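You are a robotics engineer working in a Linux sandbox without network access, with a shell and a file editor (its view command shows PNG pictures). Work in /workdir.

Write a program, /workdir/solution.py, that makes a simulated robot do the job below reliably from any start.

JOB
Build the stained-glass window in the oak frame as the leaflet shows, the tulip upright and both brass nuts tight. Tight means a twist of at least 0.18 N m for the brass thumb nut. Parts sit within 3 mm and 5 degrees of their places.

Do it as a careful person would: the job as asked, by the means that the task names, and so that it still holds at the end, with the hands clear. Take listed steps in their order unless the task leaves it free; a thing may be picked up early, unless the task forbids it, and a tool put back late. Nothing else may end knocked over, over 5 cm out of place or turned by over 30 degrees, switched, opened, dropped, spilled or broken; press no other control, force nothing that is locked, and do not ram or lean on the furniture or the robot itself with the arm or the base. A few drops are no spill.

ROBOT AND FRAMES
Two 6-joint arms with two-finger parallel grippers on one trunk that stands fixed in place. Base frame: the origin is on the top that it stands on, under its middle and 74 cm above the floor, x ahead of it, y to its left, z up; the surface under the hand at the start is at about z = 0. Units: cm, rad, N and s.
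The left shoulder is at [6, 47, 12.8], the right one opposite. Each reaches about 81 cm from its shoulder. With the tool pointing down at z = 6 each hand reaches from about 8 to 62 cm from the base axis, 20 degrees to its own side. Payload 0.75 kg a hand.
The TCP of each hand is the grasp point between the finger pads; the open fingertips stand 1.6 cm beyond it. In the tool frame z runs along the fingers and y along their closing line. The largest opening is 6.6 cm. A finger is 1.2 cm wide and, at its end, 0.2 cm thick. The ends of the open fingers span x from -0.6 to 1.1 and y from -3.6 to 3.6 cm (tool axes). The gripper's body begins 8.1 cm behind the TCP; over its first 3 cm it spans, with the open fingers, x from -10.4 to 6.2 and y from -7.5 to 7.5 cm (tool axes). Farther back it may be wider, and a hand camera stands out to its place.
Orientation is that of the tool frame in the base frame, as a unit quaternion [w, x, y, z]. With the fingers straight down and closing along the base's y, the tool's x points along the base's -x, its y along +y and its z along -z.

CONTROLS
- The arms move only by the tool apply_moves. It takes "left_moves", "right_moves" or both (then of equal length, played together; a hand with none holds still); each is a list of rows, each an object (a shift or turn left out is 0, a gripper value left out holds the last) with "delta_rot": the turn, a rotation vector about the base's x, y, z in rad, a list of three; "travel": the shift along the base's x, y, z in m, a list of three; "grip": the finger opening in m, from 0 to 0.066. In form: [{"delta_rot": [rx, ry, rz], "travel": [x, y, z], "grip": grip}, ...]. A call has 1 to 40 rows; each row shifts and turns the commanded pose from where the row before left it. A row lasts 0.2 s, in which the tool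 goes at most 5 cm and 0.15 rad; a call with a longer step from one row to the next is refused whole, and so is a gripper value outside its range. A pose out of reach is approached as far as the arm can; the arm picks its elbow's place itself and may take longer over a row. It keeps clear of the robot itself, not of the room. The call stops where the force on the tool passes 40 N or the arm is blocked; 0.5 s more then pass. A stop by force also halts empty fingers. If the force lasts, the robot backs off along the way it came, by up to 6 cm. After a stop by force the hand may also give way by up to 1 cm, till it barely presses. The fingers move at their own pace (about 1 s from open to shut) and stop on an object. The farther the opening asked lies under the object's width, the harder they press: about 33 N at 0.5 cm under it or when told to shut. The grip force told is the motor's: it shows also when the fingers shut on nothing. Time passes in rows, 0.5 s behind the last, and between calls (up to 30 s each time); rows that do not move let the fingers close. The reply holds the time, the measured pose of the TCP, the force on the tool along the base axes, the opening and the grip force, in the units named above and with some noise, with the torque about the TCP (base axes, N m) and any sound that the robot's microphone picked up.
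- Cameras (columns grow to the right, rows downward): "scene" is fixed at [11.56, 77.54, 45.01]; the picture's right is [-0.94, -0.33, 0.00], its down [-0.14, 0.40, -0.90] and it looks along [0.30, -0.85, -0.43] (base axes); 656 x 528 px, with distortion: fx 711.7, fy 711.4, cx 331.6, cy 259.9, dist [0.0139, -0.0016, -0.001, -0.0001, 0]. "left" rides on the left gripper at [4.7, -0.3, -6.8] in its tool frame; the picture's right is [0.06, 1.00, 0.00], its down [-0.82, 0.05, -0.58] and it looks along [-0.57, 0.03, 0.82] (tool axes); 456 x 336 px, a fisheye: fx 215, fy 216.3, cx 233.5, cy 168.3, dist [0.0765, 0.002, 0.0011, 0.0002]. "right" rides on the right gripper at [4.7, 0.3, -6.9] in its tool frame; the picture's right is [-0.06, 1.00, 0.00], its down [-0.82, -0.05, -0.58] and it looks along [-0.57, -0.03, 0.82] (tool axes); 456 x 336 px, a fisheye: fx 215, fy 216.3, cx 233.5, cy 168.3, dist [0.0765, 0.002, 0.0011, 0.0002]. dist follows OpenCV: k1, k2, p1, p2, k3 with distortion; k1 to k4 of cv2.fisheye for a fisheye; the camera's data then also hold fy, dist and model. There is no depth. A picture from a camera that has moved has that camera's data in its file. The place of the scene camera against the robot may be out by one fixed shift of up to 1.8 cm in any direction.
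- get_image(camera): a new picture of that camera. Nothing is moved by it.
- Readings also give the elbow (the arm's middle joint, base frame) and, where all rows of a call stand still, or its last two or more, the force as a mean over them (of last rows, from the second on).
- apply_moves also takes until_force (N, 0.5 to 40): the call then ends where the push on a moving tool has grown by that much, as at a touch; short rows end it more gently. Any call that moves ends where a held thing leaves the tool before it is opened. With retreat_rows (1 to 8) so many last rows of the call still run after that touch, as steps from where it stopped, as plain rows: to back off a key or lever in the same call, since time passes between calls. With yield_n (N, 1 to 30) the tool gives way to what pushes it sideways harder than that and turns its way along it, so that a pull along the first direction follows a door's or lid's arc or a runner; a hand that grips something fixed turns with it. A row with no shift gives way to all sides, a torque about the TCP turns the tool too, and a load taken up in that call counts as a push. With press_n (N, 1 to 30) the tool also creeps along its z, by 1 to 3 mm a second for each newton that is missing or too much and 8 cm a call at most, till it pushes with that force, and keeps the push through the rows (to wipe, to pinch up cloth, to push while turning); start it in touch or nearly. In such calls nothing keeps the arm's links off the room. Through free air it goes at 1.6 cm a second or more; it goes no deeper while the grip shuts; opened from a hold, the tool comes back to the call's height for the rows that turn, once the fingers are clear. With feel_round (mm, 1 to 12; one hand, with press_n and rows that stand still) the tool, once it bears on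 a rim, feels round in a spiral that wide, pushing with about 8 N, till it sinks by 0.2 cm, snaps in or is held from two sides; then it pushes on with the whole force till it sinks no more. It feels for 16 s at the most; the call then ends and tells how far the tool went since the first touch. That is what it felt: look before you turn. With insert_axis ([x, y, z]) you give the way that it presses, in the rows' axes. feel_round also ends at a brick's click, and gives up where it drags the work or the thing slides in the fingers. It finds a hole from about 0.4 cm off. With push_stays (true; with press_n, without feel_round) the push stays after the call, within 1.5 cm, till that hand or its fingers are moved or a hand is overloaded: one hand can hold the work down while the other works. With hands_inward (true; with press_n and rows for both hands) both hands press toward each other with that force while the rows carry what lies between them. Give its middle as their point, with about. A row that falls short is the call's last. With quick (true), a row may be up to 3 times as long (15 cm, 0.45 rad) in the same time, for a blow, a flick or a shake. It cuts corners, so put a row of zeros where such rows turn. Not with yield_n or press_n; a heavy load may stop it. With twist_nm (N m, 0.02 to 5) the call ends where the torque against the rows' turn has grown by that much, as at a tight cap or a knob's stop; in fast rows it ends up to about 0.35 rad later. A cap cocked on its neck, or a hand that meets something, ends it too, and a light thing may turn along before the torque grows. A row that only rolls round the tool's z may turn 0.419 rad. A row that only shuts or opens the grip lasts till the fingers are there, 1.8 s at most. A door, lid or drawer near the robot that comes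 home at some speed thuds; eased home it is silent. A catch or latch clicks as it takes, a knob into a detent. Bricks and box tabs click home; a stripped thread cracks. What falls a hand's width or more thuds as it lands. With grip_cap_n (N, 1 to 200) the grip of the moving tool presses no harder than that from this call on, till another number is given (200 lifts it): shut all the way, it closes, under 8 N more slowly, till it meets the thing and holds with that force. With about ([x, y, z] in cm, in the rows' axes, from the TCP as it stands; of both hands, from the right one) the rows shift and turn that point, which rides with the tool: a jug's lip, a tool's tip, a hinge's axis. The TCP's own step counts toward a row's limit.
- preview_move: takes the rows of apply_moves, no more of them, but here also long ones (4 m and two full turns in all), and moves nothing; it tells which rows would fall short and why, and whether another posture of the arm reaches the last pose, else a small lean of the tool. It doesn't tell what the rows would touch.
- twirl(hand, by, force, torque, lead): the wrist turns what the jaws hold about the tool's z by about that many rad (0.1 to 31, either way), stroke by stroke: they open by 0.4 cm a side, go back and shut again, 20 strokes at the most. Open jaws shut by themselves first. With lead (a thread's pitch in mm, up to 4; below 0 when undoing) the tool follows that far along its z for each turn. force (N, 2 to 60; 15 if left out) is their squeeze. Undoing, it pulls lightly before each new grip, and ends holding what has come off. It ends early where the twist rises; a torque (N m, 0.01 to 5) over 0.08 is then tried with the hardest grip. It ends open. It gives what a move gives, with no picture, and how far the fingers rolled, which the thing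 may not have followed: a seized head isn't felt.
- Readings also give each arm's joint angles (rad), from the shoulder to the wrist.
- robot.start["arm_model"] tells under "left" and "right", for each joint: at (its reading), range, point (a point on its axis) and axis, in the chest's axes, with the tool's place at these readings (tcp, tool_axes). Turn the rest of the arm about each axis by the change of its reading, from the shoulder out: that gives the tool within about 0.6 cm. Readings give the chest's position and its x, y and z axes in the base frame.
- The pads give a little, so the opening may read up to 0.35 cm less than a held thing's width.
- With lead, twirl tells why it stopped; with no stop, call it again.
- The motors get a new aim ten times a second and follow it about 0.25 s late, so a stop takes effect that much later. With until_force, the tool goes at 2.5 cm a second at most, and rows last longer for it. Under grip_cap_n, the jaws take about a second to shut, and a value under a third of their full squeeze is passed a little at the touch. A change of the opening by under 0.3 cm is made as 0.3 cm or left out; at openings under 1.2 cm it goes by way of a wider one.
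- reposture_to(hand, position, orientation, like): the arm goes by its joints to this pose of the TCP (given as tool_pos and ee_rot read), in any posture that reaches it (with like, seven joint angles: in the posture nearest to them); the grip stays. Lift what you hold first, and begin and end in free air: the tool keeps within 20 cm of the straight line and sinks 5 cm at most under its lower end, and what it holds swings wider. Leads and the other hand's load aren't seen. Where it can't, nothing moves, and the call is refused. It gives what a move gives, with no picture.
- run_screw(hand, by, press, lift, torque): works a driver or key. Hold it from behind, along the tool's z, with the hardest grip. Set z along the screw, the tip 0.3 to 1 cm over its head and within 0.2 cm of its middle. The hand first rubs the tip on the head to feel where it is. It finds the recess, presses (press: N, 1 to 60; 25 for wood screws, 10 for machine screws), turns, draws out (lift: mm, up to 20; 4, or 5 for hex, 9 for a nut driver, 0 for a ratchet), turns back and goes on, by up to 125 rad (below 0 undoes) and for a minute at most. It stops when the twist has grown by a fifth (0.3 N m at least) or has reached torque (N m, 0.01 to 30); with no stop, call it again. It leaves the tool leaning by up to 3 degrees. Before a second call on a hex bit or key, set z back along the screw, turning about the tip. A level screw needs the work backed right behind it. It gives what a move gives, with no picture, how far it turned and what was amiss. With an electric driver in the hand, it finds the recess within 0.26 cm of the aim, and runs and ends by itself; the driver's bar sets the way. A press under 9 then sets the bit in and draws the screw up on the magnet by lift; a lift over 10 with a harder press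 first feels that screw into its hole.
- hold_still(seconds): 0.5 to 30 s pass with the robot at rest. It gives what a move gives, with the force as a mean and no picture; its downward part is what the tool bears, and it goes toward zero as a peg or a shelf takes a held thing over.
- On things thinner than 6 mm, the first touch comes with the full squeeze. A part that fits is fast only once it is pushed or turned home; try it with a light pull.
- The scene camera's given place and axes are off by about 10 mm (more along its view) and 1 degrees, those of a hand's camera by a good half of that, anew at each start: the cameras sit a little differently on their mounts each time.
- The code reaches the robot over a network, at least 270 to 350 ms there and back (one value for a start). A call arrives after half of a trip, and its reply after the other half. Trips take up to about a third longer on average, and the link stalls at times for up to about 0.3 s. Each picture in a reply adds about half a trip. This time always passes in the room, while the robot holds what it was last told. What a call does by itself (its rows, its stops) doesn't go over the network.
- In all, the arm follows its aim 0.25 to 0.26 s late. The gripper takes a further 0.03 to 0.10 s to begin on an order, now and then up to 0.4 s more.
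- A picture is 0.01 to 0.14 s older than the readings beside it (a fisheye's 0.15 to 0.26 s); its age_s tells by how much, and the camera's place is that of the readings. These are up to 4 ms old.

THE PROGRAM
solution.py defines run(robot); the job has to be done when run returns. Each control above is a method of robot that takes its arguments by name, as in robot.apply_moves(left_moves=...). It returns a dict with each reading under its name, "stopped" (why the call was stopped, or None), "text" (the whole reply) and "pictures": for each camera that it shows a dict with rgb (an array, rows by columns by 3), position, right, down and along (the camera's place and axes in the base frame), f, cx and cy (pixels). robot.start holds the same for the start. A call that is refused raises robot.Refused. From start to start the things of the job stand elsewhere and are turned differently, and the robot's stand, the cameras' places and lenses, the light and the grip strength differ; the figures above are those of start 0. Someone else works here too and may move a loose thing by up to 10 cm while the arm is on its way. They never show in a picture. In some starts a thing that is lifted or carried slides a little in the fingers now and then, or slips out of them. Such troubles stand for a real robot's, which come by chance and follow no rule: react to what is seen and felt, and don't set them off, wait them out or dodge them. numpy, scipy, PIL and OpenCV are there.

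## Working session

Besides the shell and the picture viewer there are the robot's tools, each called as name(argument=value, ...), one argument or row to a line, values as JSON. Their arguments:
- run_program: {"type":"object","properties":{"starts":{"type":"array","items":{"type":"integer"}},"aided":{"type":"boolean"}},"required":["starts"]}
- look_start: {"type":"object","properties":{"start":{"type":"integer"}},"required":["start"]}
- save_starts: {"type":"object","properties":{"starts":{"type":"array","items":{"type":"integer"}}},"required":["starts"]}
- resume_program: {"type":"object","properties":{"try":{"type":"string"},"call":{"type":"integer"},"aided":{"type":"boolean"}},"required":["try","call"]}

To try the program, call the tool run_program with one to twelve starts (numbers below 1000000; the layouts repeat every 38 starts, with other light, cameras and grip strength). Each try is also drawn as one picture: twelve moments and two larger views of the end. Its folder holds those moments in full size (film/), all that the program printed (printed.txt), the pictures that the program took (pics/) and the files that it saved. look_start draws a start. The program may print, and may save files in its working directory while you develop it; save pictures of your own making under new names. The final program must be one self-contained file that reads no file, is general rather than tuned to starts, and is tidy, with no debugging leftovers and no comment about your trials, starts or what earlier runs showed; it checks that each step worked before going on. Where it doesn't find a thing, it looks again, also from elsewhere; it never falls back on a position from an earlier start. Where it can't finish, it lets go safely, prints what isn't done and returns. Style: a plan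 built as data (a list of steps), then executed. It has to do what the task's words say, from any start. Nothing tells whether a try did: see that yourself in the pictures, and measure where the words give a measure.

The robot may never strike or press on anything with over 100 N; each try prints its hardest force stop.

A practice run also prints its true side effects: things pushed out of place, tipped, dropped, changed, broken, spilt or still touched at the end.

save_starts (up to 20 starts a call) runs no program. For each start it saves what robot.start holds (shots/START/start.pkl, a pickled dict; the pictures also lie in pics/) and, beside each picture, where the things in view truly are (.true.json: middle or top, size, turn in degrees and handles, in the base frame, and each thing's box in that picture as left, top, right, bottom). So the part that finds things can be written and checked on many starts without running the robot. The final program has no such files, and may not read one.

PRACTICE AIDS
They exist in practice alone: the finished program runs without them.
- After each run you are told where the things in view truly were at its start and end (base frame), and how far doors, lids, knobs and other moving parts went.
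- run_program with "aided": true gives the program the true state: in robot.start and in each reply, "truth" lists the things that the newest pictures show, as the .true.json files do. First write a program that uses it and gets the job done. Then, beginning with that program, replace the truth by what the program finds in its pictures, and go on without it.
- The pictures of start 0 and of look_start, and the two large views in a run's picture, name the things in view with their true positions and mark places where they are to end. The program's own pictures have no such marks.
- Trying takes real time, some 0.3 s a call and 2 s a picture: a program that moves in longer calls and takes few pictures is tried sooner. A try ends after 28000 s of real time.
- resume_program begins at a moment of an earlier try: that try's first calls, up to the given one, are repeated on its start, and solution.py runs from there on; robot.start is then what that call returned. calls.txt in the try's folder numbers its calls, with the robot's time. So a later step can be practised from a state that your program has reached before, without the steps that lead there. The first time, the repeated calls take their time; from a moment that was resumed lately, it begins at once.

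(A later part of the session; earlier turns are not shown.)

```bash
cd /workdir && cat src/30_vision.py src/35_kinds.py src/40_world.py
```

```text
# ---------------------------------------------------------------- pictures

# Material, then mean and deviation of (log red/green, log blue/green, log green) against the table's.
COLOURS = (
    (TABLE, (0.00, 0.00, 0.00), (0.035, 0.045, 0.25)),
    (TABLE, (0.02, -0.03, -0.45), (0.04, 0.06, 0.25)),
    (OAK, (0.37, -0.22, 0.05), (0.06, 0.09, 0.22)),
    (OAK, (0.47, -0.38, -0.35), (0.06, 0.10, 0.28)),
    (OAK, (0.58, -0.52, -0.90), (0.08, 0.13, 0.35)),
    (PLY, (0.25, -0.08, 0.22), (0.05, 0.07, 0.18)),
    (PLY, (0.35, -0.20, -0.10), (0.06, 0.09, 0.25)),
    (PLY, (0.48, -0.38, -0.65), (0.08, 0.12, 0.30)),
    (LEAD, (0.13, 0.11, -0.45), (0.05, 0.06, 0.28)),
    (LEAD, (0.08, 0.03, -1.05), (0.06, 0.07, 0.30)),
    (LEAD, (0.23, -0.02, -0.85), (0.07, 0.08, 0.32)),
    (BRASS, (0.40, -0.75, -0.30), (0.10, 0.20, 0.40)),
    (BRASS, (0.20, -0.70, -0.55), (0.08, 0.24, 0.35)),
    (BRASS, (0.20, -0.35, 0.30), (0.07, 0.14, 0.18)),
    (BLACK, (0.15, 0.05, -1.45), (0.07, 0.09, 0.42)),
    (PAPER, (0.15, 0.06, 0.28), (0.045, 0.055, 0.22)),
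    (GLASS, (0.04, 0.02, 0.12), (0.055, 0.06, 0.28)),
)
COLOUR_LOW, COLOUR_STEP, COLOUR_BINS = np.array([-0.3, -1.4, -2.4]), np.array([0.02, 0.03, 0.1]), (56, 60, 32)


def colour_table():
    """How well each colour suits each material, from 0 to 255."""
    grid = np.indices(COLOUR_BINS).reshape(3, -1).T * COLOUR_STEP + COLOUR_LOW
    table = np.zeros((ANY + 1, len(grid)), np.float32)
    table[ANY] = 0.6
    for material, mean, deviation in COLOURS:
        table[material] = np.maximum(table[material], 1 / (1 + (norm((grid - mean) / deviation) / 2.3) ** 6))
    return (255 * table).astype(np.uint8)


SUITS = colour_table()


def log_colours(rgb):
    level = np.log(cv2.GaussianBlur(rgb.astype(np.float32), (0, 0), 0.7) + 10)
    return np.dstack([level[..., 0] - level[..., 1], level[..., 2] - level[..., 1], level[..., 1]])


def table_colour(rgb, known=None):
    """The table's colour in a picture: the greenest colour that is common there."""
    colours = log_colours(rgb)[::3, ::3].reshape(-1, 3)
    colours = colours[colours[:, 2] > 4.3]
    centre = known
    if known is None:
        centre = np.median(colours[colours[:, 0] <= np.percentile(colours[:, 0], 30)], 0)
    for _ in range(3):
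        near = colours[norm((colours - centre) / (0.06, 0.09, 0.7)) < 1]
        if len(near) < 500:
            break
        centre = np.median(near, 0)
    return centre


def gradients(image):
    """The products of a colour image's slopes along its columns and rows."""
    dx, dy = (cv2.Sobel(image, cv2.CV_32F, *order, scale=1 / 8) for order in ((1, 0), (0, 1)))
    return [np.einsum('ijk,ijk->ij', a, b) for a, b in ((dx, dx), (dx, dy), (dy, dy))]


def look_up(image, pixels):
    pixels = pixels.astype(np.float32)
    return cv2.remap(image, pixels[..., 0], pixels[..., 1], cv2.INTER_LINEAR, borderMode=cv2.BORDER_REPLICATE)


class View:
    """A fisheye picture, with where its camera stood and what is thought to be in it."""

    def __init__(self, picture, table):
        self.rgb, self.table = picture['rgb'], table
        self.size = np.array(self.rgb.shape[1::-1])
        self.focal = np.array([picture['f'], picture['fy']])
        self.centre = np.array([picture['cx'], picture['cy']])
        self.bend = np.r_[np.array(picture['dist'])[::-1], 1.0]
        self.pose, self.robot_parts = np.eye(4), []
        self.arm = self.joints = self.opening = self.other = None

    def project(self, points):
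        """Pixels of points in the camera's frame."""
        radius = np.hypot(points[..., 0], points[..., 1]) + 1e-9
        angle = np.arctan2(radius, points[..., 2])
        return points[..., :2] * (angle * np.polyval(self.bend, angle ** 2) / radius)[..., None] * self.focal + self.centre

    def pixels(self, points):
        return self.project(carry(invert(self.pose), points))

    def rays(self, pixels):
        flat = (pixels - self.centre) / self.focal
        radius = angle = norm(flat) + 1e-9
        for _ in range(6):
            angle = radius / np.polyval(self.bend, angle ** 2)
        return np.c_[flat * (np.sin(angle) / radius)[:, None], np.cos(angle)] @ self.pose[:3, :3].T

    def shows(self, pixels, border=4):
        return ((pixels > border) & (pixels < self.size - 1 - border)).all(-1) & (norm(pixels - self.centre) < 250)

    @functools.lru_cache(3)
    def colours(self):
        return log_colours(self.rgb) - self.table.astype(np.float32)

    @functools.lru_cache(4)
    def tones(self):
        return cv2.GaussianBlur(self.rgb.astype(np.float32), (0, 0), 0.5)

    @functools.lru_cache(18)
    def materials(self, blur):
        """For each material a map of how well the pixels suit it."""
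        if blur:
            return np.array([cv2.GaussianBlur(layer, (0, 0), blur) for layer in self.materials(0)])
        bins = np.rint((self.colours() - COLOUR_LOW) / COLOUR_STEP).astype(int)
        return SUITS[:, np.ravel_multi_index(tuple(bins.transpose(2, 0, 1)), COLOUR_BINS, mode='clip')]

    @functools.lru_cache(18)
    def edges(self, blur):
        """For eight directions a map of the edges that run across them."""
        if blur:
            return np.array([cv2.convertScaleAbs(cv2.GaussianBlur(layer, (0, 0), blur), alpha=1 + 0.25 * blur)
                             for layer in self.edges(0)])
        xx, xy, yy = gradients(cv2.GaussianBlur(22 * np.sqrt(self.tones() + 8), (0, 0), 0.7))
        angles = np.arange(8, dtype=np.float32)[:, None, None] * np.float32(np.pi / 8)
        cos, sin = np.cos(angles), np.sin(angles)
        across = np.sqrt(np.abs(cos * cos * xx + 2 * cos * sin * xy + sin * sin * yy))
        clear = np.maximum(across - 1.5 * np.roll(across, 4, 0) - 1, 0)
        return (255 * clear / (clear + 6)).astype(np.uint8)

    def cast(self, rays, scene):
        """What each ray meets first: its depth, its index in the scene (or -1), material and normal."""
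        origin = self.pose[:3, 3]
        depth = np.where(rays[:, 2] < -1e-3, -origin[2] / np.minimum(rays[:, 2], -1e-3), 1e3)
        spot = origin + rays * depth[:, None]
        material = np.where((spot[:, 0] > 0) & (spot[:, 0] < 64) & (np.abs(spot[:, 1] + 10) < 49), TABLE, ANY)
        owner, normal = np.full(len(rays), -1), np.tile(Z, (len(rays), 1))
        for number, (shape, place) in enumerate(scene):
            which, hit, plane = shape.cast(carry(invert(place), origin), rays @ place[:3, :3], depth)
            depth[which], owner[which], material[which] = hit, number, shape.paint[plane]
            normal[which] = shape.planes[plane, :3] @ place[:3, :3].T
        return depth, owner, material, normal


class Outline:
    """The edge points of a shape that a view should show, with the materials on their two sides."""

    def __init__(self, view, shape, place, others, wanted=None, gap=3.5):
        self.view, self.place = view, place
        relative = invert(view.pose) @ place
        sight = shape.points - invert(relative)[:3, 3]
        distance = norm(sight)
        facing = np.einsum('nij,nj->ni', shape.sides, sight) < 0
        scale = view.focal[0] * norm(np.cross(shape.tangents, sight)) / distance ** 2
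        use = np.where(shape.soft, facing[:, 0] != facing[:, 1], facing.any(1)) & (shape.spacing * scale > gap)
        use &= view.shows(view.project(carry(relative, shape.points)))
        if wanted is not None:
            use &= wanted(shape.points)
        index = np.flatnonzero(use)
        self.points, self.tangents = shape.points[index], shape.tangents[index]
        pixels, normals = self.projected(place)
        probes = np.concatenate([pixels, pixels - 1.4 * normals, pixels + 1.4 * normals])
        depth, owner, material, normal = (a.reshape(3, len(index), *a.shape[1:]) for a in
                                          view.cast(view.rays(probes), [(shape, place)] + others + view.robot_parts))
        distance = distance[index]
        seen = (depth[0] > distance - 0.06) & (owner[1:] == 0).any(0)
        seen &= ~((owner[1:] > 0) & (depth[1:] < distance - 0.8)).any(0)
        distinct = material[1] != material[2]
        bent = np.einsum('ni,ni->n', normal[1], normal[2]) < 0.9
        seen &= distinct | bent | (np.abs(depth[1] - depth[2]) > 1.0)
        weight = np.where(distinct, 1.0, np.where(bent, 0.45, 0.2))
        weight *= np.where(carry(place, self.points)[:, 2] < 0.15, 0.4, 1.0)
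        self.points, self.tangents, self.weight = self.points[seen], self.tangents[seen], weight[seen]
        self.left, self.right, self.index = material[1, seen], material[2, seen], index[seen]
        self.edge = shape.edge[self.index]

    def projected(self, place):
        relative = invert(self.view.pose) @ place
        pixels = self.view.project(carry(relative, self.points))
        along = unit(self.view.project(carry(relative, self.points + 0.01 * self.tangents)) - pixels)
        return pixels, along[:, ::-1] * (-1, 1)

    def slopes(self, place):
        """How the pixels move with a twist of the shape."""
        relative = invert(self.view.pose) @ place
        moves = np.concatenate([np.broadcast_to(np.eye(3), (len(self.points), 3, 3)),
                                np.cross(np.eye(3), self.points[:, None])], 1)
        moved = self.view.project(carry(relative, self.points[:, None] + 1e-4 * moves))
        return ((moved - self.view.project(carry(relative, self.points))[:, None]) / 1e-4).transpose(0, 2, 1)

    def rate(self, place, twists, blur):
        """A rough mark for how well each of many twists of the shape suits the picture."""
        pick = slice(None, None, len(self.points) // 220 + 1)
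        pixels, normals = (a[pick] for a in self.projected(place))
        moved = pixels + (twists @ self.slopes(place)[pick].reshape(-1, 6).T).reshape(len(twists), -1, 2)
        width, height = self.view.size

        def read(maps, layer, offset):
            at = np.rint(moved + offset * normals).astype(np.int32)
            index = (layer * height + at[..., 1].clip(0, height - 1)) * width + at[..., 0].clip(0, width - 1)
            return maps.ravel()[index] * np.float32(1 / 255)

        materials, left, right, reach = self.view.materials(blur), self.left[pick], self.right[pick], 1 + blur
        direction = np.rint(np.arctan2(normals[:, 1], normals[:, 0]) * 8 / np.pi).astype(int) % 8
        on_left, on_right = read(materials, left, -reach), read(materials, right, reach)
        mark = read(self.view.edges(blur), direction, 0) * (0.4 + on_left * on_right) + 0.3 * (on_left + on_right)
        mark -= 0.25 * (left != right) * (read(materials, left, reach) + read(materials, right, -reach))
        return mark @ self.weight[pick] * pick.step

    def measure(self, place, reach):
        """For each point: how far off the picture's edge lies, how clear it is, and the slope of that offset."""
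        pixels, normals = self.projected(place)
        steps = np.arange(-reach - 2, reach + 2.01, 0.5)
        line = pixels[:, None] + steps[:, None] * normals[:, None]
        along = normals[:, None, ::-1] * (-1.3, 1.3)
        tones = sum(look_up(self.view.tones(), line + k * along) for k in (-1, 0, 1)) / 3
        contrast = norm(tones[:, 5:-3] - tones[:, 3:-5])
        width, height = self.view.size
        at = np.rint(line).astype(int).clip(0, (width - 1, height - 1))
        suits = [self.view.materials(0)[side[:, None], at[..., 1], at[..., 0]] / 255 for side in (self.left, self.right)]
        support = np.sqrt((0.15 + 0.85 * np.maximum(suits[0][:, :-8], suits[0][:, 1:-7]))
                          * (0.15 + 0.85 * np.maximum(suits[1][:, 8:], suits[1][:, 7:-1])))
        strength = contrast * 11 / np.sqrt(tones[:, 4:-4].mean(2) + 8)
        steps, clear = steps[4:-4], support * np.maximum(strength - 2, 0) / (strength + 6)
        peak = np.zeros(contrast.shape, bool)
        peak[:, 1:-1] = (contrast[:, 1:-1] >= contrast[:, :-2]) & (contrast[:, 1:-1] > contrast[:, 2:])
        best = (peak * clear * np.exp(-0.5 * (steps / (0.7 * reach)) ** 2)).argmax(1).clip(1, len(steps) - 2)
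        rows = np.arange(len(best))
        before, top, after = (contrast[rows, best + k] for k in (-1, 0, 1))
        offset = steps[best] + 0.25 * np.clip((before - after) / (before - 2 * top + after - 1e-6), -1, 1)
        return offset, (peak * clear)[rows, best], np.einsum('ni,nij->nj', normals, self.slopes(place))


Fit = namedtuple('Fit', 'place information pull quality amount')
LEAST_DOUBT = spread(*[0.002] * 3, *[0.01] * 3)
MODEL_DOUBT = spread(*[0.012] * 3, *[0.03] * 3)


def outlines_of(views, shape, place, others, wanted=None):
    outlines = [Outline(view, shape, place, others, wanted) for view in views]
    return [outline for outline in outlines if len(outline.points) > 3]


def search(outlines, place, covariance, offset):
    """The twist that suits the pictures best, by ever narrower random trials about the prior's `offset`."""
    slopes = np.concatenate([outline.slopes(place) for outline in outlines])
    firmness = np.linalg.inv(covariance)
    twist, doubt = np.zeros(6), covariance * 1.5
    for _ in range(7):
        reach = np.sqrt(np.einsum('nij,jk,nik->n', slopes, doubt, slopes).mean())
        blur = 5.0 if reach > 14 else 2.5 if reach > 5 else 1.0
        trials = twist + RANDOM.standard_normal((500, 6)) @ np.linalg.cholesky(doubt).T
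        trials[0] = twist
        marks = sum(outline.rate(place, trials, blur) for outline in outlines)
        marks -= 0.4 * np.einsum('ni,ij,nj->n', trials - offset, firmness, trials - offset)
        best = trials[np.argsort(-marks)[:25]]
        twist, doubt = best[:12].mean(0), np.cov(best.T) * 1.3 + doubt * 0.04
        if reach < 1.2:
            break
    return twist


def fit(views, shape, expected, covariance, others, wanted=None):
    """Fits a shape to pictures, from its expected pose and the covariance of that (in its own frame)."""
    place, covariance = expected, covariance + LEAST_DOUBT
    outlines = outlines_of(views, shape, place, others, wanted)
    for share in (1.0, 0.2):
        if not outlines:
            break
        slopes = np.concatenate([outline.slopes(place) for outline in outlines])
        if np.einsum('nij,jk,nik->n', slopes, covariance * share, slopes).mean() < (1.0 if share == 1 else 8.0):
            break
        offset = twist_of(invert(place) @ expected)
        place = place @ twisted(search(outlines, place, covariance * share, offset * share))
        outlines = outlines_of(views, shape, place, others, wanted)
    if not outlines:
        return Fit(expected, np.zeros((6, 6)), np.zeros(6), 0.0, 0.0)
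    firmness = np.linalg.inv(covariance)
    weight = np.concatenate([outline.weight for outline in outlines])
    crowd = np.concatenate([np.bincount(outline.edge)[outline.edge] for outline in outlines])
    trust = weight / (0.2 ** 2 + 0.2 ** 2 * crowd)
    for reach, scale in ((3.0, 1.2), (2.5, 0.8), (2.0, 0.6), (2.0, 0.5)):
        offset, clear, slope = (np.concatenate(a) for a in zip(*[o.measure(place, reach) for o in outlines]))
        step, back = np.zeros(6), twist_of(invert(place) @ expected)
        for _ in range(3):
            strength = trust * clear / (1 + ((offset - slope @ step) / scale) ** 2)
            information = slope.T @ (strength[:, None] * slope)
            step = np.linalg.solve(information + firmness, slope.T @ (strength * offset) + firmness @ back)
        place = place @ twisted(step)
    offset = offset - slope @ step
    agree = np.minimum(clear / 0.5, 1) * np.exp(-0.5 * (offset / 0.7) ** 2)
    return Fit(place, information, slope.T @ (strength * offset), agree @ weight / weight.sum(), weight.sum())


# ---------------------------------------------------------------- the things of the job

# A thing rests in one of a few ways. Each gives its pose against the middle of its footprint, the
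# footprint's length, width and height, how far the pose may be off that, and how rare it is.
Rest = namedtuple('Rest', 'place footprint doubt rarity', defaults=(0.0,))
# A grip is the tool's pose against the thing, the width between the fingers and how poor the hold is.
Grip = namedtuple('Grip', 'tool width cost places')
# The twins of a kind are the turns that leave its shape as it is.
Kind = namedtuple('Kind', 'name shape material rests twins grips', defaults=((), ()))
RARE = 0.05
PAD = np.array([0.35, 0.0, 0.9])
FLAT = spread(0.9, 0.9, 0.01, 0.03, 0.03, 3.5)
BOTH_WAYS = np.eye(4), turn(Z, np.pi)


def grips(closing, along, width, spots, leans, depth=np.inf, places=True):
    """Grips on spots of (x, y, z, cost) that close along one axis and come along another, leaned about the first.

    The fingertips go no farther along the second axis than `depth`.
    """
    result = []
    for (*spot, cost), lean, y in itertools.product(spots, leans, (closing, -closing)):
        z = carry(turn(closing, lean * DEG), along)
        axes = np.stack([np.cross(y, z), y, z], 1)
        tool = pose(axes, spot - axes @ PAD)
        too_deep = (carry(tool, np.array([(-0.3, 0, FINGERTIP), (0.97, 0, FINGERTIP)])) @ along).max() - depth
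        result.append(Grip(shift(*-along * max(too_deep, 0)) @ tool, width, cost, places))
    return result


def half_turns(middle):
    return [shift(z=middle) @ turn(axis, np.pi) @ shift(z=-middle) for axis in (0 * X, X, Y, Z)]


FRAME = Kind('oak frame', Shape(frame_solids()), OAK, [Rest(np.eye(4), (26.0, 8.6, BASE_TOP), FLAT)])
RACK = Kind('pane rack', Shape(rack_solids()), PLY, [Rest(np.eye(4), (16.0, 22.0, BOARD_TOP), FLAT)])
BOARD = Kind('strip board', Shape(board_solids()), PLY, [Rest(way, (16.0, 25.0, BOARD_TOP), FLAT) for way in BOTH_WAYS])
LEAFLET = Kind('leaflet', Shape(leaflet_solids(), 0.4), PAPER, [])
RAIL = Kind(
    'top rail', Shape(rail_solids()), OAK,
    [Rest(shift(z=RAIL_LIP + 0.1), (23.6, 2.4, 1.6), spread(0.6, 0.4, 0.4, 4, 2.5, 2.5))]
    + [Rest(way @ shift(y=0.2, z=0.9) @ turn(X, 22 * DEG), (23.6, 2.4, 1.6), spread(0.6, 0.4, 0.4, 4, 1.5, 2.5), 0.02)
       for way in BOTH_WAYS],
    BOTH_WAYS,
    grips(Y, -Z, 2.4, [(0, 0, 0.8, 0), (3, 0, 0.8, 1), (6, 0, 0.8, 3)], range(-60, 61, 10)))
NUT = Kind(
    'brass nut', Shape(nut_solids()), BRASS,
    [Rest(np.eye(4), (2.3, 2.3, 1.2), spread(0.4, 0.4, 0.2, 3, 3, 0.1))],
    [turn(Z, angle * DEG) for angle in range(0, 360, 15)],
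    grips(Y, -Z, 2.56, [(0, 0, 0.85, 0)], range(0, 61, 10), -0.22))
SHORT = Kind(
    'short strip', Shape(short_solids()), LEAD,
    [Rest(shift(z=0.6), (5.6, 1.1, 0.8), spread(0.4, 0.3, 0.25, 5, 8, 5)),
     Rest(shift(z=0.45) @ turn(X, np.pi / 2), (5.6, 1.1, 0.8), spread(0.4, 0.25, 0.3, 5, 5, 8), 0.04)],
    half_turns(0.0),
    grips(Y, -Z, 0.9, [(0, 0, 0.4, 0), (1.2, 0, 0.4, 1)], range(-50, 51, 10), 0.38)
    + grips(Z, -Y, 1.2, [(0, 0.2, 0, 1), (1.6, 0.2, 0, 0)], range(-45, 46, 15), 0.25, places=False))
LONG = Kind(
    'long strip', Shape(long_solids()), LEAD, [], half_turns(LONG_LENGTH / 2),
    grips(X, -Z, 1.2, [(0, 0, 9.2, 0), (0, 0, 12, 1), (0, 0, 15, 2)], range(50, 91, 10))
    + grips(X, -Z, 1.2, [(0, 0, 17.3, 3)], range(0, 91, 15))
    + grips(Y, -Z, 0.9, [(0, 0, 17.3, 3)], range(0, 91, 15)))
PANE = Kind(
    'pane', Shape(pane_solids()), GLASS, [], BOTH_WAYS,
    grips(Y, -Z, 0.4, [(0, 0, 6.8, 0), (1.3, 0, 6.8, 0.5)], range(-50, 51, 10))
    + grips(Y, -Z, 0.4, [(2.0, 0, 3.8, 0), (2.0, 0, 2.2, 0.5), (2.0, 0, 5.5, 0.5)], range(45, 106, 15), places=False)
    + grips(X, -Z, 6.0, [(0, 0, 6.2, 2), (0, 0, 4.5, 2)], range(30, 91, 15), places=False))


# ---------------------------------------------------------------- what is known

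class Body:
    """Something with a pose against its parent, or against the base, and six places in the filter."""

    def __init__(self, slot, kind=None):
        self.slot, self.kind, self.parent, self.place = slot, kind, None, np.eye(4)
        self.name, self.found, self.built = kind and kind.name, False, False

    def world(self):
        return self.parent.world() @ self.place if self.parent else self.place

    def known(self):
        return self.parent.known() if self.parent else self.found

    def middle(self):
        return carry(self.world(), self.kind.shape.middle)

    def slope(self, size):
        """The twist, in the base frame, that each entry of the filter gives it."""
        result = self.parent.slope(size) if self.parent else np.zeros((6, size))
        result[:, self.slot] += adjoint(self.world())
        return result

    def correct(self, step):
        self.place = self.place @ twisted(step[self.slot])


class Arm(Body):
    """An arm. Its joints are off their readings by fixed amounts; `place` is the rest of the tool's error."""

    OFFSET_DOUBT = np.diag((np.array([0.6, 0.4, 0.4, 2.3, 2.0, 2.3]) * DEG) ** 2)
    REST_DOUBT = spread(0.13, 0.13, 0.13, 0.2, 0.2, 0.2)

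    def __init__(self, world, side, start):
        super().__init__(world.allot(self.REST_DOUBT))
        self.side, self.offset_slot, self.offsets = side, world.allot(self.OFFSET_DOUBT), np.zeros(6)
        self.joints = solve_joints(side, tool_reading(side, start))
        self.command, self.opening = self.joints.copy(), start[side + '_grip_width']
        self.mount = invert(tool_reading(side, start)) @ camera_pose(start['pictures'][side])
        self.camera = Body(world.allot(spread(0.55, 0.55, 0.55, 0.5, 0.5, 0.5)))
        self.camera.parent, self.camera.place = self, self.mount
        self.load, self.table, self.other, self.found = None, None, None, True

    def tool_at(self, joints):
        return tool_pose(self.side, joints + self.offsets) @ self.place

    def joints_for(self, tools):
        """The readings at which the tool truly has these poses."""
        return solve_joints(self.side, tools @ invert(self.place)) - self.offsets

    def world(self):
        return self.tool_at(self.joints)

    def slope(self, size):
        result = super().slope(size)
        result[:, self.offset_slot] = joint_twists(link_poses(self.side, self.joints + self.offsets)[0])
        return result

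    def correct(self, step):
        super().correct(step)
        self.offsets = self.offsets + step[self.offset_slot]

    def shapes(self, joints=None):
        """Its links and its hand, for the other arm to see and to keep clear of."""
        links = link_poses(self.side, (self.joints if joints is None else joints) + self.offsets)[0]
        return [(UPPER_SHAPE, links[UPPER]), (FORE_SHAPE, links[FORE]),
                (hand_shape(round(self.opening, 1)), links[TOOL] @ self.place)]


class World:
    """The arms and the things, with one covariance over the errors of them all."""

    def __init__(self, start):
        self.covariance, self.things = np.zeros((0, 0)), []
        self.arms = left, right = [Arm(self, side, start) for side in SHOULDERS]
        left.other, right.other = right, left
        self.room = room_shapes(unseen=True)

    def parts(self):
        return self.things + self.arms + [arm.camera for arm in self.arms]

    def allot(self, covariance):
        self.covariance = block_diag(self.covariance, covariance)
        return slice(len(self.covariance) - 6, len(self.covariance))

    def add(self, kind, parent=None, place=np.eye(4), covariance=np.zeros((6, 6))):
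        thing = Body(self.allot(covariance), kind)
        thing.parent, thing.place = parent, place
        self.things.append(thing)
        return thing

    def reset(self, thing, parent, place, covariance):
        """Sets a pose anew, forgetting what was known of it."""
        thing.parent, thing.place, thing.found = parent, place, True
        self.covariance[thing.slot], self.covariance[:, thing.slot] = 0, 0
        self.loosen(thing, covariance)

    def loosen(self, body, covariance):
        self.covariance[body.slot, body.slot] += covariance

    def slope(self, body, against=None):
        """How the filter's entries move a body against another, as a twist in its own frame."""
        size = len(self.covariance)
        return adjoint(invert(body.world())) @ (body.slope(size) - (against.slope(size) if against else 0))

    def doubt(self, body, against=None):
        slope = self.slope(body, against)
        return slope @ self.covariance @ slope.T

    def attach(self, thing, parent):
        """Gives a thing another parent where it is."""
        change = np.eye(len(self.covariance))
        change[thing.slot] = self.slope(thing, parent)
        self.covariance = change @ self.covariance @ change.T
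        thing.place, thing.parent = (invert(parent.world()) if parent else np.eye(4)) @ thing.world(), parent

    def relabel(self, thing, twin):
        """Gives a thing other axes, which leave its shape where it is."""
        change = np.eye(len(self.covariance))
        change[thing.slot, thing.slot] = adjoint(invert(twin))
        thing.place, self.covariance = thing.place @ twin, change @ self.covariance @ change.T

    def arm_moved(self, arm, joints):
        """Takes a new reading; the farther the arm went, the less its last error tells."""
        way = norm(joints - arm.joints)
        kept = np.exp(-way / 6 - (way / 0.8) ** 2)
        arm.joints, arm.place = joints, twisted(kept * twist_of(arm.place))
        self.covariance[arm.slot] *= kept
        self.covariance[:, arm.slot] *= kept
        self.loosen(arm, (1 - kept ** 2) * arm.REST_DOUBT)

    def learn(self, body, camera, seen):
        """Takes in a fit of a body that a camera has seen."""
        relative, total = invert(camera.world()) @ seen.place, np.zeros(len(self.covariance))
        for _ in range(3):
            slope = self.slope(body, camera)
            link = self.covariance @ slope.T
            gain = link @ np.linalg.inv(np.eye(6) + seen.information @ (slope @ link + MODEL_DOUBT))
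            miss = twist_of(invert(body.world()) @ camera.world() @ relative) + slope @ total
            step = gain @ (seen.information @ miss + seen.pull) - total
            total += step
            for part in self.parts():
                part.correct(step)
            if np.abs(step).max() < 0.005:
                break
        self.covariance -= gain @ seen.information @ link.T
        self.covariance = (self.covariance + self.covariance.T) / 2

    def save(self):
        return self.covariance.copy(), [(part, dict(vars(part))) for part in self.parts()]

    def restore(self, state):
        self.covariance = state[0].copy()
        for part, values in state[1]:
            vars(part).update(values)

    def shapes(self, without=()):
        return [(thing.kind.shape, thing.world()) for thing in self.things if thing.known() and thing not in without]

    def obstacles(self, arm, without=()):
        return self.room + self.shapes((arm.load, *without)) + arm.other.shapes()
```

```bash
cd /workdir && cat src/45_clear.py src/50_motion.py src/55_eyes.py
```

```text
# ---------------------------------------------------------------- keeping clear

UPPER_SHAPE = Shape([box(3.0, 4.5, (0, 25), BLACK), box((-3.0, 9.0), 6.5, (25, 33.5), BLACK)], 1.0)
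FORE_SHAPE = Shape([box(3.2, 4.8, (-3, 20), BLACK), box(3.5, 3.8, (20, 33.5), BLACK)], 1.0)
ARM_BALLS = ((UPPER, [(0, 0, 17), (1.5, -3.3, 29.5), (1.5, 3.3, 29.5)], 5.2),
             (FORE, [(0, 0, z) for z in range(0, 31, 5)], 5.6))
ARM_RADII = np.concatenate([[radius] * len(centres) for _, centres, radius in ARM_BALLS])


def room_shapes(side_wall=-60.0, front_wall=66.0, neighbour=42.0, unseen=False):
    """The table, the walls, the trunk and the next kit; with `unseen`, also all that may stand on the table."""
    solids = [box(200, 200, (-50, 0), TABLE), box(200, (side_wall - 50, side_wall), 200, ANY),
              box((front_wall, front_wall + 50), 200, 200, ANY), box((20, 80), (neighbour, 90), (0, 17), ANY)]
    if unseen:
        solids += [box((12, 80), (-35, 45), (0, 22.5), ANY), box((48, 80), (-15, 45), (0, 27), ANY)]
    trunk = [(lathe([(5.5, 0), (5.5, 90)], BLACK, sides=12), np.eye(4))]
    trunk += [(lathe([(10.5, 0), (10.5, 8), (8.5, 16)], BLACK, sides=12), shift(*at[:2])) for at in SHOULDERS.values()]
    return [(Shape([solid], 20.0), np.eye(4)) for solid in solids] + [(Shape([s], 1.0), at) for s, at in trunk]


def separation(moving, places, fixed, cap):
    """The gap between two shapes, for many poses of the first in the frame of the second."""
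    gaps = fixed.gaps(carry(places, moving.corners), cap)
    centres = carry(places, moving.middle[None])[:, 0]
    reach = np.ptp(centres, axis=0) / 2 + norm(moving.half) + cap
    rim = fixed.rim[(np.abs(fixed.rim - (centres.min(0) + centres.max(0)) / 2) < reach).all(1)]
    return np.minimum(gaps, moving.gaps(carry(invert(places), rim), cap)) if len(rim) else gaps


def shape_clearance(moving, places, obstacles, cap):
    """The gap between a shape and the obstacles, for many poses of it, up to `cap`."""
    gaps, centres = np.full(len(places), float(cap)), carry(places, moving.middle[None])[:, 0]
    for shape, place in obstacles:
        back = invert(place)
        near = (shape.rough_distance(carry(back, centres)) < norm(moving.half) + cap) & (gaps > -0.3)
        if near.any():
            gaps[near] = np.minimum(gaps[near], separation(moving, back @ places[near], shape, cap))
    return gaps


def clearance(arm, joints, obstacles, opening=None, load=None, cap=3.0):
    """The gap between an arm and the obstacles for rows of readings; `load` is a shape and its pose in the hand."""
    links = link_poses(arm.side, joints + arm.offsets)
    balls = np.concatenate([carry(links[:, link], np.array(centres, float)) for link, centres, _ in ARM_BALLS], 1)
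    tools, hand = links[:, TOOL] @ arm.place, hand_shape(round(arm.opening if opening is None else opening, 1))
    gaps = shape_clearance(hand, tools, obstacles, cap)
    if load:
        gaps = np.minimum(gaps, shape_clearance(load[0], tools @ load[1], obstacles, cap))
    for shape, place in obstacles:
        if norm(place[:2, 3] - SHOULDERS[arm.side][:2]) > 0.01:
            gaps = np.minimum(gaps, shape.gaps(carry(invert(place), balls), cap, ARM_RADII))
    return gaps


JOINT_REACH = np.array([50.0, 45.0, 40.0, 22.0, 24.0, 12.0])


def way_between(a, b):
    """Roughly how far, in cm, the hand goes between two sets of joint angles."""
    return norm((a - b) * JOINT_REACH)


def find_path(arm, goal, obstacles, load=None, margin=2.5):
    """Joint angles that lead from the arm's posture to the goal, clear of the obstacles; or None."""
    ends = np.array([arm.joints, goal])
    end_gaps = clearance(arm, ends, obstacles, load=load, cap=margin)
    low, high = joint_limits(arm.side)

    def free_part(a, b):
        """The points from a toward b, as far as they are clear."""
        points = np.linspace(a, b, int(way_between(a, b) / 2.0) + 2)[1:]
        need = np.minimum(margin, (end_gaps - 0.2 + 0.12 * way_between(points[:, None], ends)).min(1))
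        for first in range(0, len(points), 24):
            part = slice(first, first + 24)
            blocked = clearance(arm, points[part], obstacles, load=load, cap=margin) < need[part] - 1e-6
            if blocked.any():
                return points[:first + blocked.argmax()], False
        return points, True

    def grow(tree, toward):
        nearest = min(tree, key=lambda branch: way_between(branch[-1], toward))
        points, whole = free_part(nearest[-1], toward)
        if len(points) > 1 or whole:
            tree += [nearest + [point] for point in points[::-1][0 if whole else 1::8][::-1]]
        return whole

    def straighten(path):
        for _ in range(10):
            dense = np.concatenate([np.linspace(a, b, 4, endpoint=False) for a, b in zip(path, path[1:])] + [path[-1:]])
            i, j = np.sort(RANDOM.integers(len(dense), size=2))
            if j // 4 > i // 4 and j % 4 + (j // 4 - i // 4 - 1) and free_part(dense[i], dense[j])[1]:
                path = path[:(i + 3) // 4] + [dense[i], dense[j]] + path[j // 4 + 1:]
        return path

    if free_part(*ends)[1]:
        return list(ends)
    trees = [[ends[0]]], [[ends[1]]]
    for tree, end in zip(trees, ends):
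        tool = arm.tool_at(end)
        for way in (-tool[:3, 2], Z):
            for distance in (4, 8, 13):
                grow(tree, arm.joints_for(shift(*way * distance) @ tool).clip(low, high))
    for attempt in range(150):
        side, wide = attempt % 2, min(0.1 + attempt / 60, 1.0)
        sample = ends[side] + RANDOM.uniform(0, wide) * (ends[1 - side] - ends[side])
        sample += RANDOM.uniform(0.1, 0.9) * np.array([0, -0.8, 0, 0, -0.2, 0]) + RANDOM.normal(0, 0.7 * wide, 6)
        count = len(trees[side])
        grow(trees[side], sample.clip(low, high))
        if len(trees[side]) > count and grow(trees[1 - side], trees[side][-1][-1]):
            return straighten(trees[0][-1] + trees[1][-1][-2::-1])
    return None


# ---------------------------------------------------------------- moving

FRICTION = np.array([3.0, 10.0, 6.0, 5.0, 5.0, 5.0]) * 1e-3


def paced(side, points, step, spin):
    """Points along a dense path of joint angles, one for each row, that start and end gently."""
    tools = link_poses(side, points)[:, TOOL]
    turns = norm(Rotation.from_matrix(tools[1:, :3, :3] @ tools[:-1, :3, :3].swapaxes(1, 2)).as_rotvec())
    effort = np.max([norm(np.diff(tools[:, :3, 3], axis=0)) / step, turns / spin,
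                     np.abs(np.diff(points, axis=0)).max(1) / (1.5 * spin)], 0)
    effort = np.r_[0, np.cumsum(effort + 1e-9)]
    speeds = np.r_[0.25, 0.65, np.ones(max(0, int(np.ceil(effort[-1] - 1.8)))), 0.65, 0.25]
    marks = np.cumsum(speeds) / speeds.sum() * effort[-1]
    return np.array([np.interp(marks, effort, column) for column in points.T]).T


def straight(arm, start, end, count=12):
    """The readings along the straight way between two poses of the tool."""
    return arm.joints_for(np.array([blend(start, end, share) for share in np.linspace(0, 1, count)]))


class Driver:
    """Moves the arms, and makes up for the friction in their joints."""

    def __init__(self, robot, world):
        self.robot, self.world = robot, world

    def take(self, reply):
        for arm in self.world.arms:
            self.world.arm_moved(arm, solve_joints(arm.side, tool_reading(arm.side, reply)))
            arm.opening = reply[arm.side + '_grip_width']
        return reply

    def play(self, arm, rows, **options):
        """Plays rows, and tells whether they ran to their end."""
        for first in range(0, len(rows), 40):
            try:
                reply = self.take(self.robot.apply_moves(**{arm.side + '_moves': rows[first:first + 40]}, **options))
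            except self.robot.Refused as refusal:
                raise Trouble(f'a move was refused: {refusal}')
            if reply['stopped'] or 'out of reach' in reply['text']:
                arm.command = arm.joints.copy()
                return False
        return True

    def command(self, arm, commands, still=2, grip=None, **options):
        tools = link_poses(arm.side, np.r_[[arm.command], commands])[:, TOOL]
        rows = [{'travel': list((b[:3, 3] - a[:3, 3]) / 100), 'delta_rot': list(twist_of(b @ invert(a))[3:])}
                for a, b in zip(tools, tools[1:])] + [{} for _ in range(still)]
        if grip is not None:
            rows[0]['grip'] = grip / 100
        arm.command = commands[-1].copy()
        return self.play(arm, rows, **options)

    def follow(self, arm, joints, touching=False, **options):
        """Leads the readings through these rows of joint angles."""
        start, lead, commands = arm.joints, np.zeros(6), []
        for a, b in zip(np.r_[[start], joints], joints):
            lead = np.clip(lead + (b - a) / 0.0015, -1, 1)
            commands.append(b + FRICTION * lead)
        whole = self.command(arm, np.array(commands), **options)
        if whole and not touching:
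            slid = (np.abs(lead) == 1) & (np.abs(joints - start).max(0) > 0.004)
            arm.command += 0.6 * slid * (arm.joints + FRICTION * lead - arm.command)
            arm.command = arm.command.clip(arm.joints - 1.5 * FRICTION, arm.joints + 1.5 * FRICTION)
        return whole

    def glide(self, arm, target, step=1.2, **options):
        """Moves the tool straight to a pose."""
        points = straight(arm, arm.world(), target)
        if joint_room(arm.side, points).min() < -0.06:
            raise Trouble('a pose is out of reach')
        return self.follow(arm, paced(arm.side, points, step, 0.06 * step), **options)

    def settle(self, arm, target, onward, **options):
        """Brings the tool to a pose such that every joint arrives turning as it will on the way onward."""
        goal = arm.joints_for(target)
        way = arm.joints_for(shift(*onward) @ target) - goal
        before = goal - np.where(way < 0, -1, 1) * np.maximum(np.abs(way), FRICTION)
        legs = [paced(arm.side, np.linspace(a, b, 12), 1.2, 0.07) for a, b in ((arm.joints, before), (before, goal))]
        return self.follow(arm, np.concatenate(legs), **options)

    def travel(self, arm, goal, without=(), **options):
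        """Brings an arm to these readings, round whatever is in the way."""
        load = arm.load and (arm.load.kind.shape, arm.load.place)
        for margin in (2.5, 1.8, 1.2):
            path = find_path(arm, goal, self.world.obstacles(arm, without), load, margin)
            if path is None:
                continue
            legs = [paced(arm.side, np.linspace(a, b, 30), 1.5 * margin, 0.12) for a, b in zip(path, path[1:])]
            if self.follow(arm, np.concatenate(legs), **options):
                return
        raise Trouble(f'the {arm.side} arm finds no way')

    def park(self, arm):
        outward = np.sign(SHOULDERS[arm.side][1])
        goal = solve_joints(arm.side, shift(30, 42 * outward, 33) @ turn(Z, -0.3 * outward) @ turn(Y, np.pi - 0.3))
        if way_between(arm.joints, goal) > 6:
            self.travel(arm, goal)

    def grip(self, arm, opening, **options):
        self.play(arm, [{'grip': opening / 100}, {}], **options)


# ---------------------------------------------------------------- looking

class Ground:
    """The table from above, put together from several views, at some height over whatever things rest on."""

    CORNER, SIZE = np.array([-8.0, -76.0]), np.array([82.0, 136.0])

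    def __init__(self, views, scene, height, material, cell):
        self.cell = cell
        grid = self.CORNER + cell * np.indices((self.SIZE / cell).astype(int)[::-1])[::-1].transpose(1, 2, 0)
        points = np.dstack([grid, support_height(scene, grid.reshape(-1, 2)).reshape(grid.shape[:2]) + height])
        total, self.weight = np.zeros((*grid.shape[:2], 4), np.float32), np.full(grid.shape[:2], 1e-6, np.float32)
        for view in views:
            pixels, sight = view.pixels(points), norm(points - view.pose[:3, 3])
            coarse = 4.0 * np.indices(view.size[::-1] // 4)[::-1].reshape(2, -1).T
            depth = view.cast(view.rays(coarse), view.robot_parts + scene)[0].reshape(view.size[::-1] // 4)
            free = look_up(cv2.erode(depth.astype(np.float32), np.ones((3, 3))), pixels / 4) > sight - 4
            weight = (view.shows(pixels) & free) * (view.pose[2, 3] / sight) ** 2 * (30 / sight) ** 3
            total += weight[..., None] * look_up(np.dstack([view.colours(), view.materials(0)[material]]), pixels)
            self.weight += weight
        total /= self.weight[..., None]
        self.seen, self.points = self.weight > 0.01, points
        self.suits = np.where(self.seen, total[..., 3] / 255, 0.3).astype(np.float32)
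        slopes = gradients(cv2.GaussianBlur(total[..., :3] * np.float32((3, 2, 1)), (0, 0), 0.8))
        inside = cv2.erode(self.seen.astype(np.uint8), np.ones((5, 5)))
        self.edges = [inside * part / (slopes[0] + slopes[2] + 0.05 ** 2) for part in slopes]

    def matches(self, length, width, count, wanted=None):
        """The poses at which a rectangle of the material suits it best, with their marks."""
        rim = min(0.6 + 0.15 * width, 2.0)
        reach = int((np.hypot(length, width) / 2 + 2 * rim) / self.cell)
        y, x = self.cell * (np.indices((2 * reach + 1,) * 2) - reach)
        angles = np.arange(0, np.pi, np.clip(0.7 * width / length, 3 * DEG, 6 * DEG if length > 3 else 45 * DEG))
        best, heading = np.full(self.suits.shape, -1, np.float32), np.zeros(self.suits.shape)
        for angle in angles:
            cos, sin = np.cos(angle), np.sin(angle)
            u, v = np.abs(cos * x + sin * y) - length / 2, np.abs(cos * y - sin * x) - width / 2
            out = np.maximum(u, v)
            inside, ring, band = out < 0, (out > 0.3 * rim) & (out < 1.3 * rim), np.exp(-(out / (0.35 * rim)) ** 2)
            nx, ny = np.where(u > v, cos, -sin), np.where(u > v, sin, cos)
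            kernels = [inside / inside.sum() - 0.6 * ring / ring.sum()]
            kernels += [0.8 * band / band.sum() * part for part in (nx * nx - 0.3, 2 * nx * ny, ny * ny - 0.3)]
            marks = sum(cv2.filter2D(layer, -1, kernel.astype(np.float32))
                        for layer, kernel in zip([self.suits] + self.edges, kernels))
            heading[marks > best] = angle
            best = np.maximum(best, marks)
        if wanted:
            best[~wanted(self.points)] = -1
        for _ in range(count):
            at = np.unravel_index(best.argmax(), best.shape)
            yield best[at], shift(*self.points[at][:2]) @ turn(Z, heading[at])
            best[norm(self.points[..., :2] - self.points[at][:2]) < 1.0 + 0.25 * length] = -1


def support_height(scene, spots):
    """The height of the table, or of the board or base on it, under these spots."""
    height = np.zeros(len(spots))
    for shape, place in scene:
        for kind in (FRAME, RACK, BOARD):
            if shape is kind.shape:
                length, width, top = kind.rests[0].footprint
                local = carry(invert(place), np.c_[spots, height])[:, :2]
                height[(np.abs(local) < (length / 2, width / 2)).all(1)] = top
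    return height


def in_sight(eye, points, scene):
    """The share of the points that nothing hides from there."""
    rays, hidden = unit(points - eye), np.zeros(len(points), bool)
    for shape, place in scene:
        hidden[shape.cast(carry(invert(place), eye), rays @ place[:3, :3], norm(points - eye) - 1.5)[0]] = True
    return 1 - hidden.mean()


class Eyes:
    """Takes pictures and brings what they show into the filter."""

    def __init__(self, robot, world, driver):
        self.robot, self.world, self.driver = robot, world, driver

    def snap(self, arm, picture=None):
        picture = picture or self.robot.get_image(camera=arm.side)['pictures'][arm.side]
        self.world.arm_moved(arm, solve_joints(arm.side, camera_pose(picture) @ invert(arm.mount)))
        arm.table = table_colour(picture['rgb'], arm.table)
        view = View(picture, arm.table)
        view.arm, view.joints, view.opening, view.other = arm, arm.joints, arm.opening, arm.other.shapes()
        return self.aim(view)

    def aim(self, view):
        """Gives a view the pose that is now thought right for it."""
        tool = view.arm.tool_at(view.joints)
        view.pose = tool @ view.arm.camera.place
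        view.robot_parts = [(finger_shape(round(view.opening, 1)), tool)] + view.other + self.world.room[-3:]
        return view

    @contextlib.contextmanager
    def back_at(self, view):
        """Lets the filter go back to the posture in which a view was taken."""
        now = view.arm.joints
        self.world.arm_moved(view.arm, view.joints)
        yield self.aim(view)
        self.world.arm_moved(view.arm, now)

    def measure_fingers(self, view):
        """Learns from the fingers' outline how the camera sits on its mount."""
        arm = view.arm
        with self.back_at(view):
            view.robot_parts = []
            seen = fit([view], finger_shape(round(view.opening, 2)), arm.world(), self.world.doubt(arm, arm.camera), [],
                       lambda points: points[:, 2] > -2.3)
            if seen.quality > 0.6:
                self.world.learn(arm, arm.camera, seen._replace(information=seen.information / 3, pull=seen.pull / 3))
        return seen

    def measure(self, view, thing, enough=0.45):
        """Fits a thing to a view, and learns from that if it suits."""
        with self.back_at(view):
            seen = fit([view], thing.kind.shape, thing.world(), self.world.doubt(thing, view.arm.camera),
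                       self.world.shapes([thing]))
            if seen.quality > enough and seen.amount > 6:
                self.world.learn(thing, view.arm.camera, seen)
        return seen

    def best_views(self, views, thing, count):
        """The views that show most of a thing."""
        others = self.world.shapes([thing])
        amounts = [Outline(self.aim(view), thing.kind.shape, thing.world(), others).weight.sum() for view in views]
        return [views[i] for i in np.argsort(amounts)[::-1][:count] if amounts[i] > 6]

    def try_out(self, thing, place, covariance, views):
        """Supposes a thing to be about there. Gives how well the views bear that out, and the filter after them."""
        before = self.world.save()
        self.world.reset(thing, None, place, covariance)
        fits = []
        for view in self.best_views(views, thing, 3):
            fits.append(self.measure(view, thing, 0.3))
            if fits[0].quality < 0.3:
                break
        quality = sum(seen.quality * seen.amount for seen in fits) / (sum(seen.amount for seen in fits) + 10)
        others = self.world.shapes([thing] + [other for other in self.world.things if other.parent is thing])
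        overlap = thing.kind.shape.overlap(thing.world(), others)
        after = self.world.save()
        self.world.restore(before)
        return quality - overlap, after

    def suppose(self, thing, place, views, rests, good=0.72):
        """Tries the ways in which a thing may rest about there; gives the best mark and the filter after it."""
        best = -1.0, None
        for rest in rests:
            quality, state = self.try_out(thing, place @ rest.place, rest.doubt, views)
            best = max(best, (quality - rest.rarity, state), key=lambda entry: entry[0])
            if best[0] > good:
                break
        return best

    def find(self, things, views, wanted=None, rare=False):
        """Looks for things of one kind in the views, and tells whether all were found."""
        kind, spots = things[0].kind, []
        for thing in things:
            thing.found = False
        scene, rests = self.world.shapes(), [rest for rest in kind.rests if rare or rest.rarity < RARE]
        for footprint in dict.fromkeys(rest.footprint for rest in rests):
            length, width, height = footprint
            ground = Ground(list(map(self.aim, views)), scene, height, kind.material, 0.25 if width < 3 else 0.5)
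            for mark, place in ground.matches(length, width, len(things) + 3, wanted):
                place[2, 3] = support_height(scene, place[None, :2, 3])[0]
                if rare or place[2, 3] < BASE_TOP:
                    spots.append((0.4 * mark, place, [rest for rest in rests if rest.footprint == footprint]))
        spots.sort(key=lambda spot: -spot[0])
        for thing in things:
            best = 0.72, None, None
            for number, (mark, place, rests) in enumerate(spots):
                if mark + 0.62 < best[0]:
                    break
                quality, state = self.suppose(thing, place, views, rests)
                if quality > 0.36 and mark + quality > best[0]:
                    best = mark + quality, state, number
            if best[1] is None:
                return False
            self.world.restore(best[1])
            del spots[best[2]]
        return True

    def face_colours(self, pane, views):
        """The colours over a pane's face, and the heights at which they lie."""
        grid = np.array(list(itertools.product(np.linspace(-2.6, 2.6, 12), [0], np.linspace(1.4, 6.2, 14))))
        total, weight = np.zeros(grid.shape), np.zeros(len(grid))
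        for view in map(self.aim, views):
            off_face = carry(invert(pane.world()), view.pose[:3, 3])[1]
            points = carry(pane.world(), grid + 0.2 * np.sign(off_face) * Y)
            pixels, sight = view.pixels(points), norm(points - view.pose[:3, 3])
            free = view.cast(view.rays(pixels), self.world.shapes() + view.robot_parts)[0] > sight - 0.3
            share = (free & view.shows(pixels)) * (abs(off_face) / sight ** 2) ** 3
            total += share[:, None] * look_up(view.colours(), pixels[None])[0]
            weight += share
        return total[weight > 0, :2] / weight[weight > 0, None], grid[weight > 0, 2]

    def stances(self, arm, target, distance, rise, count=3000):
        """Random readings at which the camera shows a point above its fingers, and where it then stands."""
        heading, rise = RANDOM.uniform(0, 2 * np.pi, count), RANDOM.uniform(*rise, count) * DEG
        back = np.c_[np.cos(heading) * np.cos(rise), np.sin(heading) * np.cos(rise), np.sin(rise)]
        right = unit(np.cross(-back, Z))
        angles = np.c_[RANDOM.uniform(-np.pi, np.pi, count), RANDOM.uniform(-24, -14, count) * DEG]
        axes = np.stack([right, np.cross(-back, right), -back], -1) @ Rotation.from_euler('ZX', angles).as_matrix()
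        places = target + back * RANDOM.uniform(*distance, (count, 1))
        joints = arm.joints_for(poses(axes, places) @ invert(arm.camera.place))
        usable = joint_room(arm.side, joints) > 0.05
        return joints[usable], places[usable]

    def go_to_see(self, arm, points, distance, rise, dislike=None, keep_off=(), scene=None):
        """Takes the camera to where it sees these points; `dislike` rates the directions from them to it."""
        target = np.mean(points, 0)
        joints, places = self.stances(arm, target, distance, rise)
        cost = 0.5 * norm(places - target) + 0.08 * way_between(joints, arm.joints)
        order = np.argsort(cost + (dislike(unit(places - target)) if dislike else 0))[:400]
        obstacles = self.world.obstacles(arm) + list(keep_off)
        scene = (self.world.shapes() if scene is None else scene) + self.world.room[-3:] + list(keep_off)
        failures = 0
        for batch in np.array_split(order, 10):
            for index in batch[clearance(arm, joints[batch], obstacles) > 2.4] if len(batch) else ():
                if in_sight(places[index], points, scene) > 0.6:
                    try:
                        self.driver.travel(arm, joints[index])
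                        return unit(places[index] - target)
                    except Trouble:
                        failures += 1
                        if failures > 2:
                            return None
        return None
```

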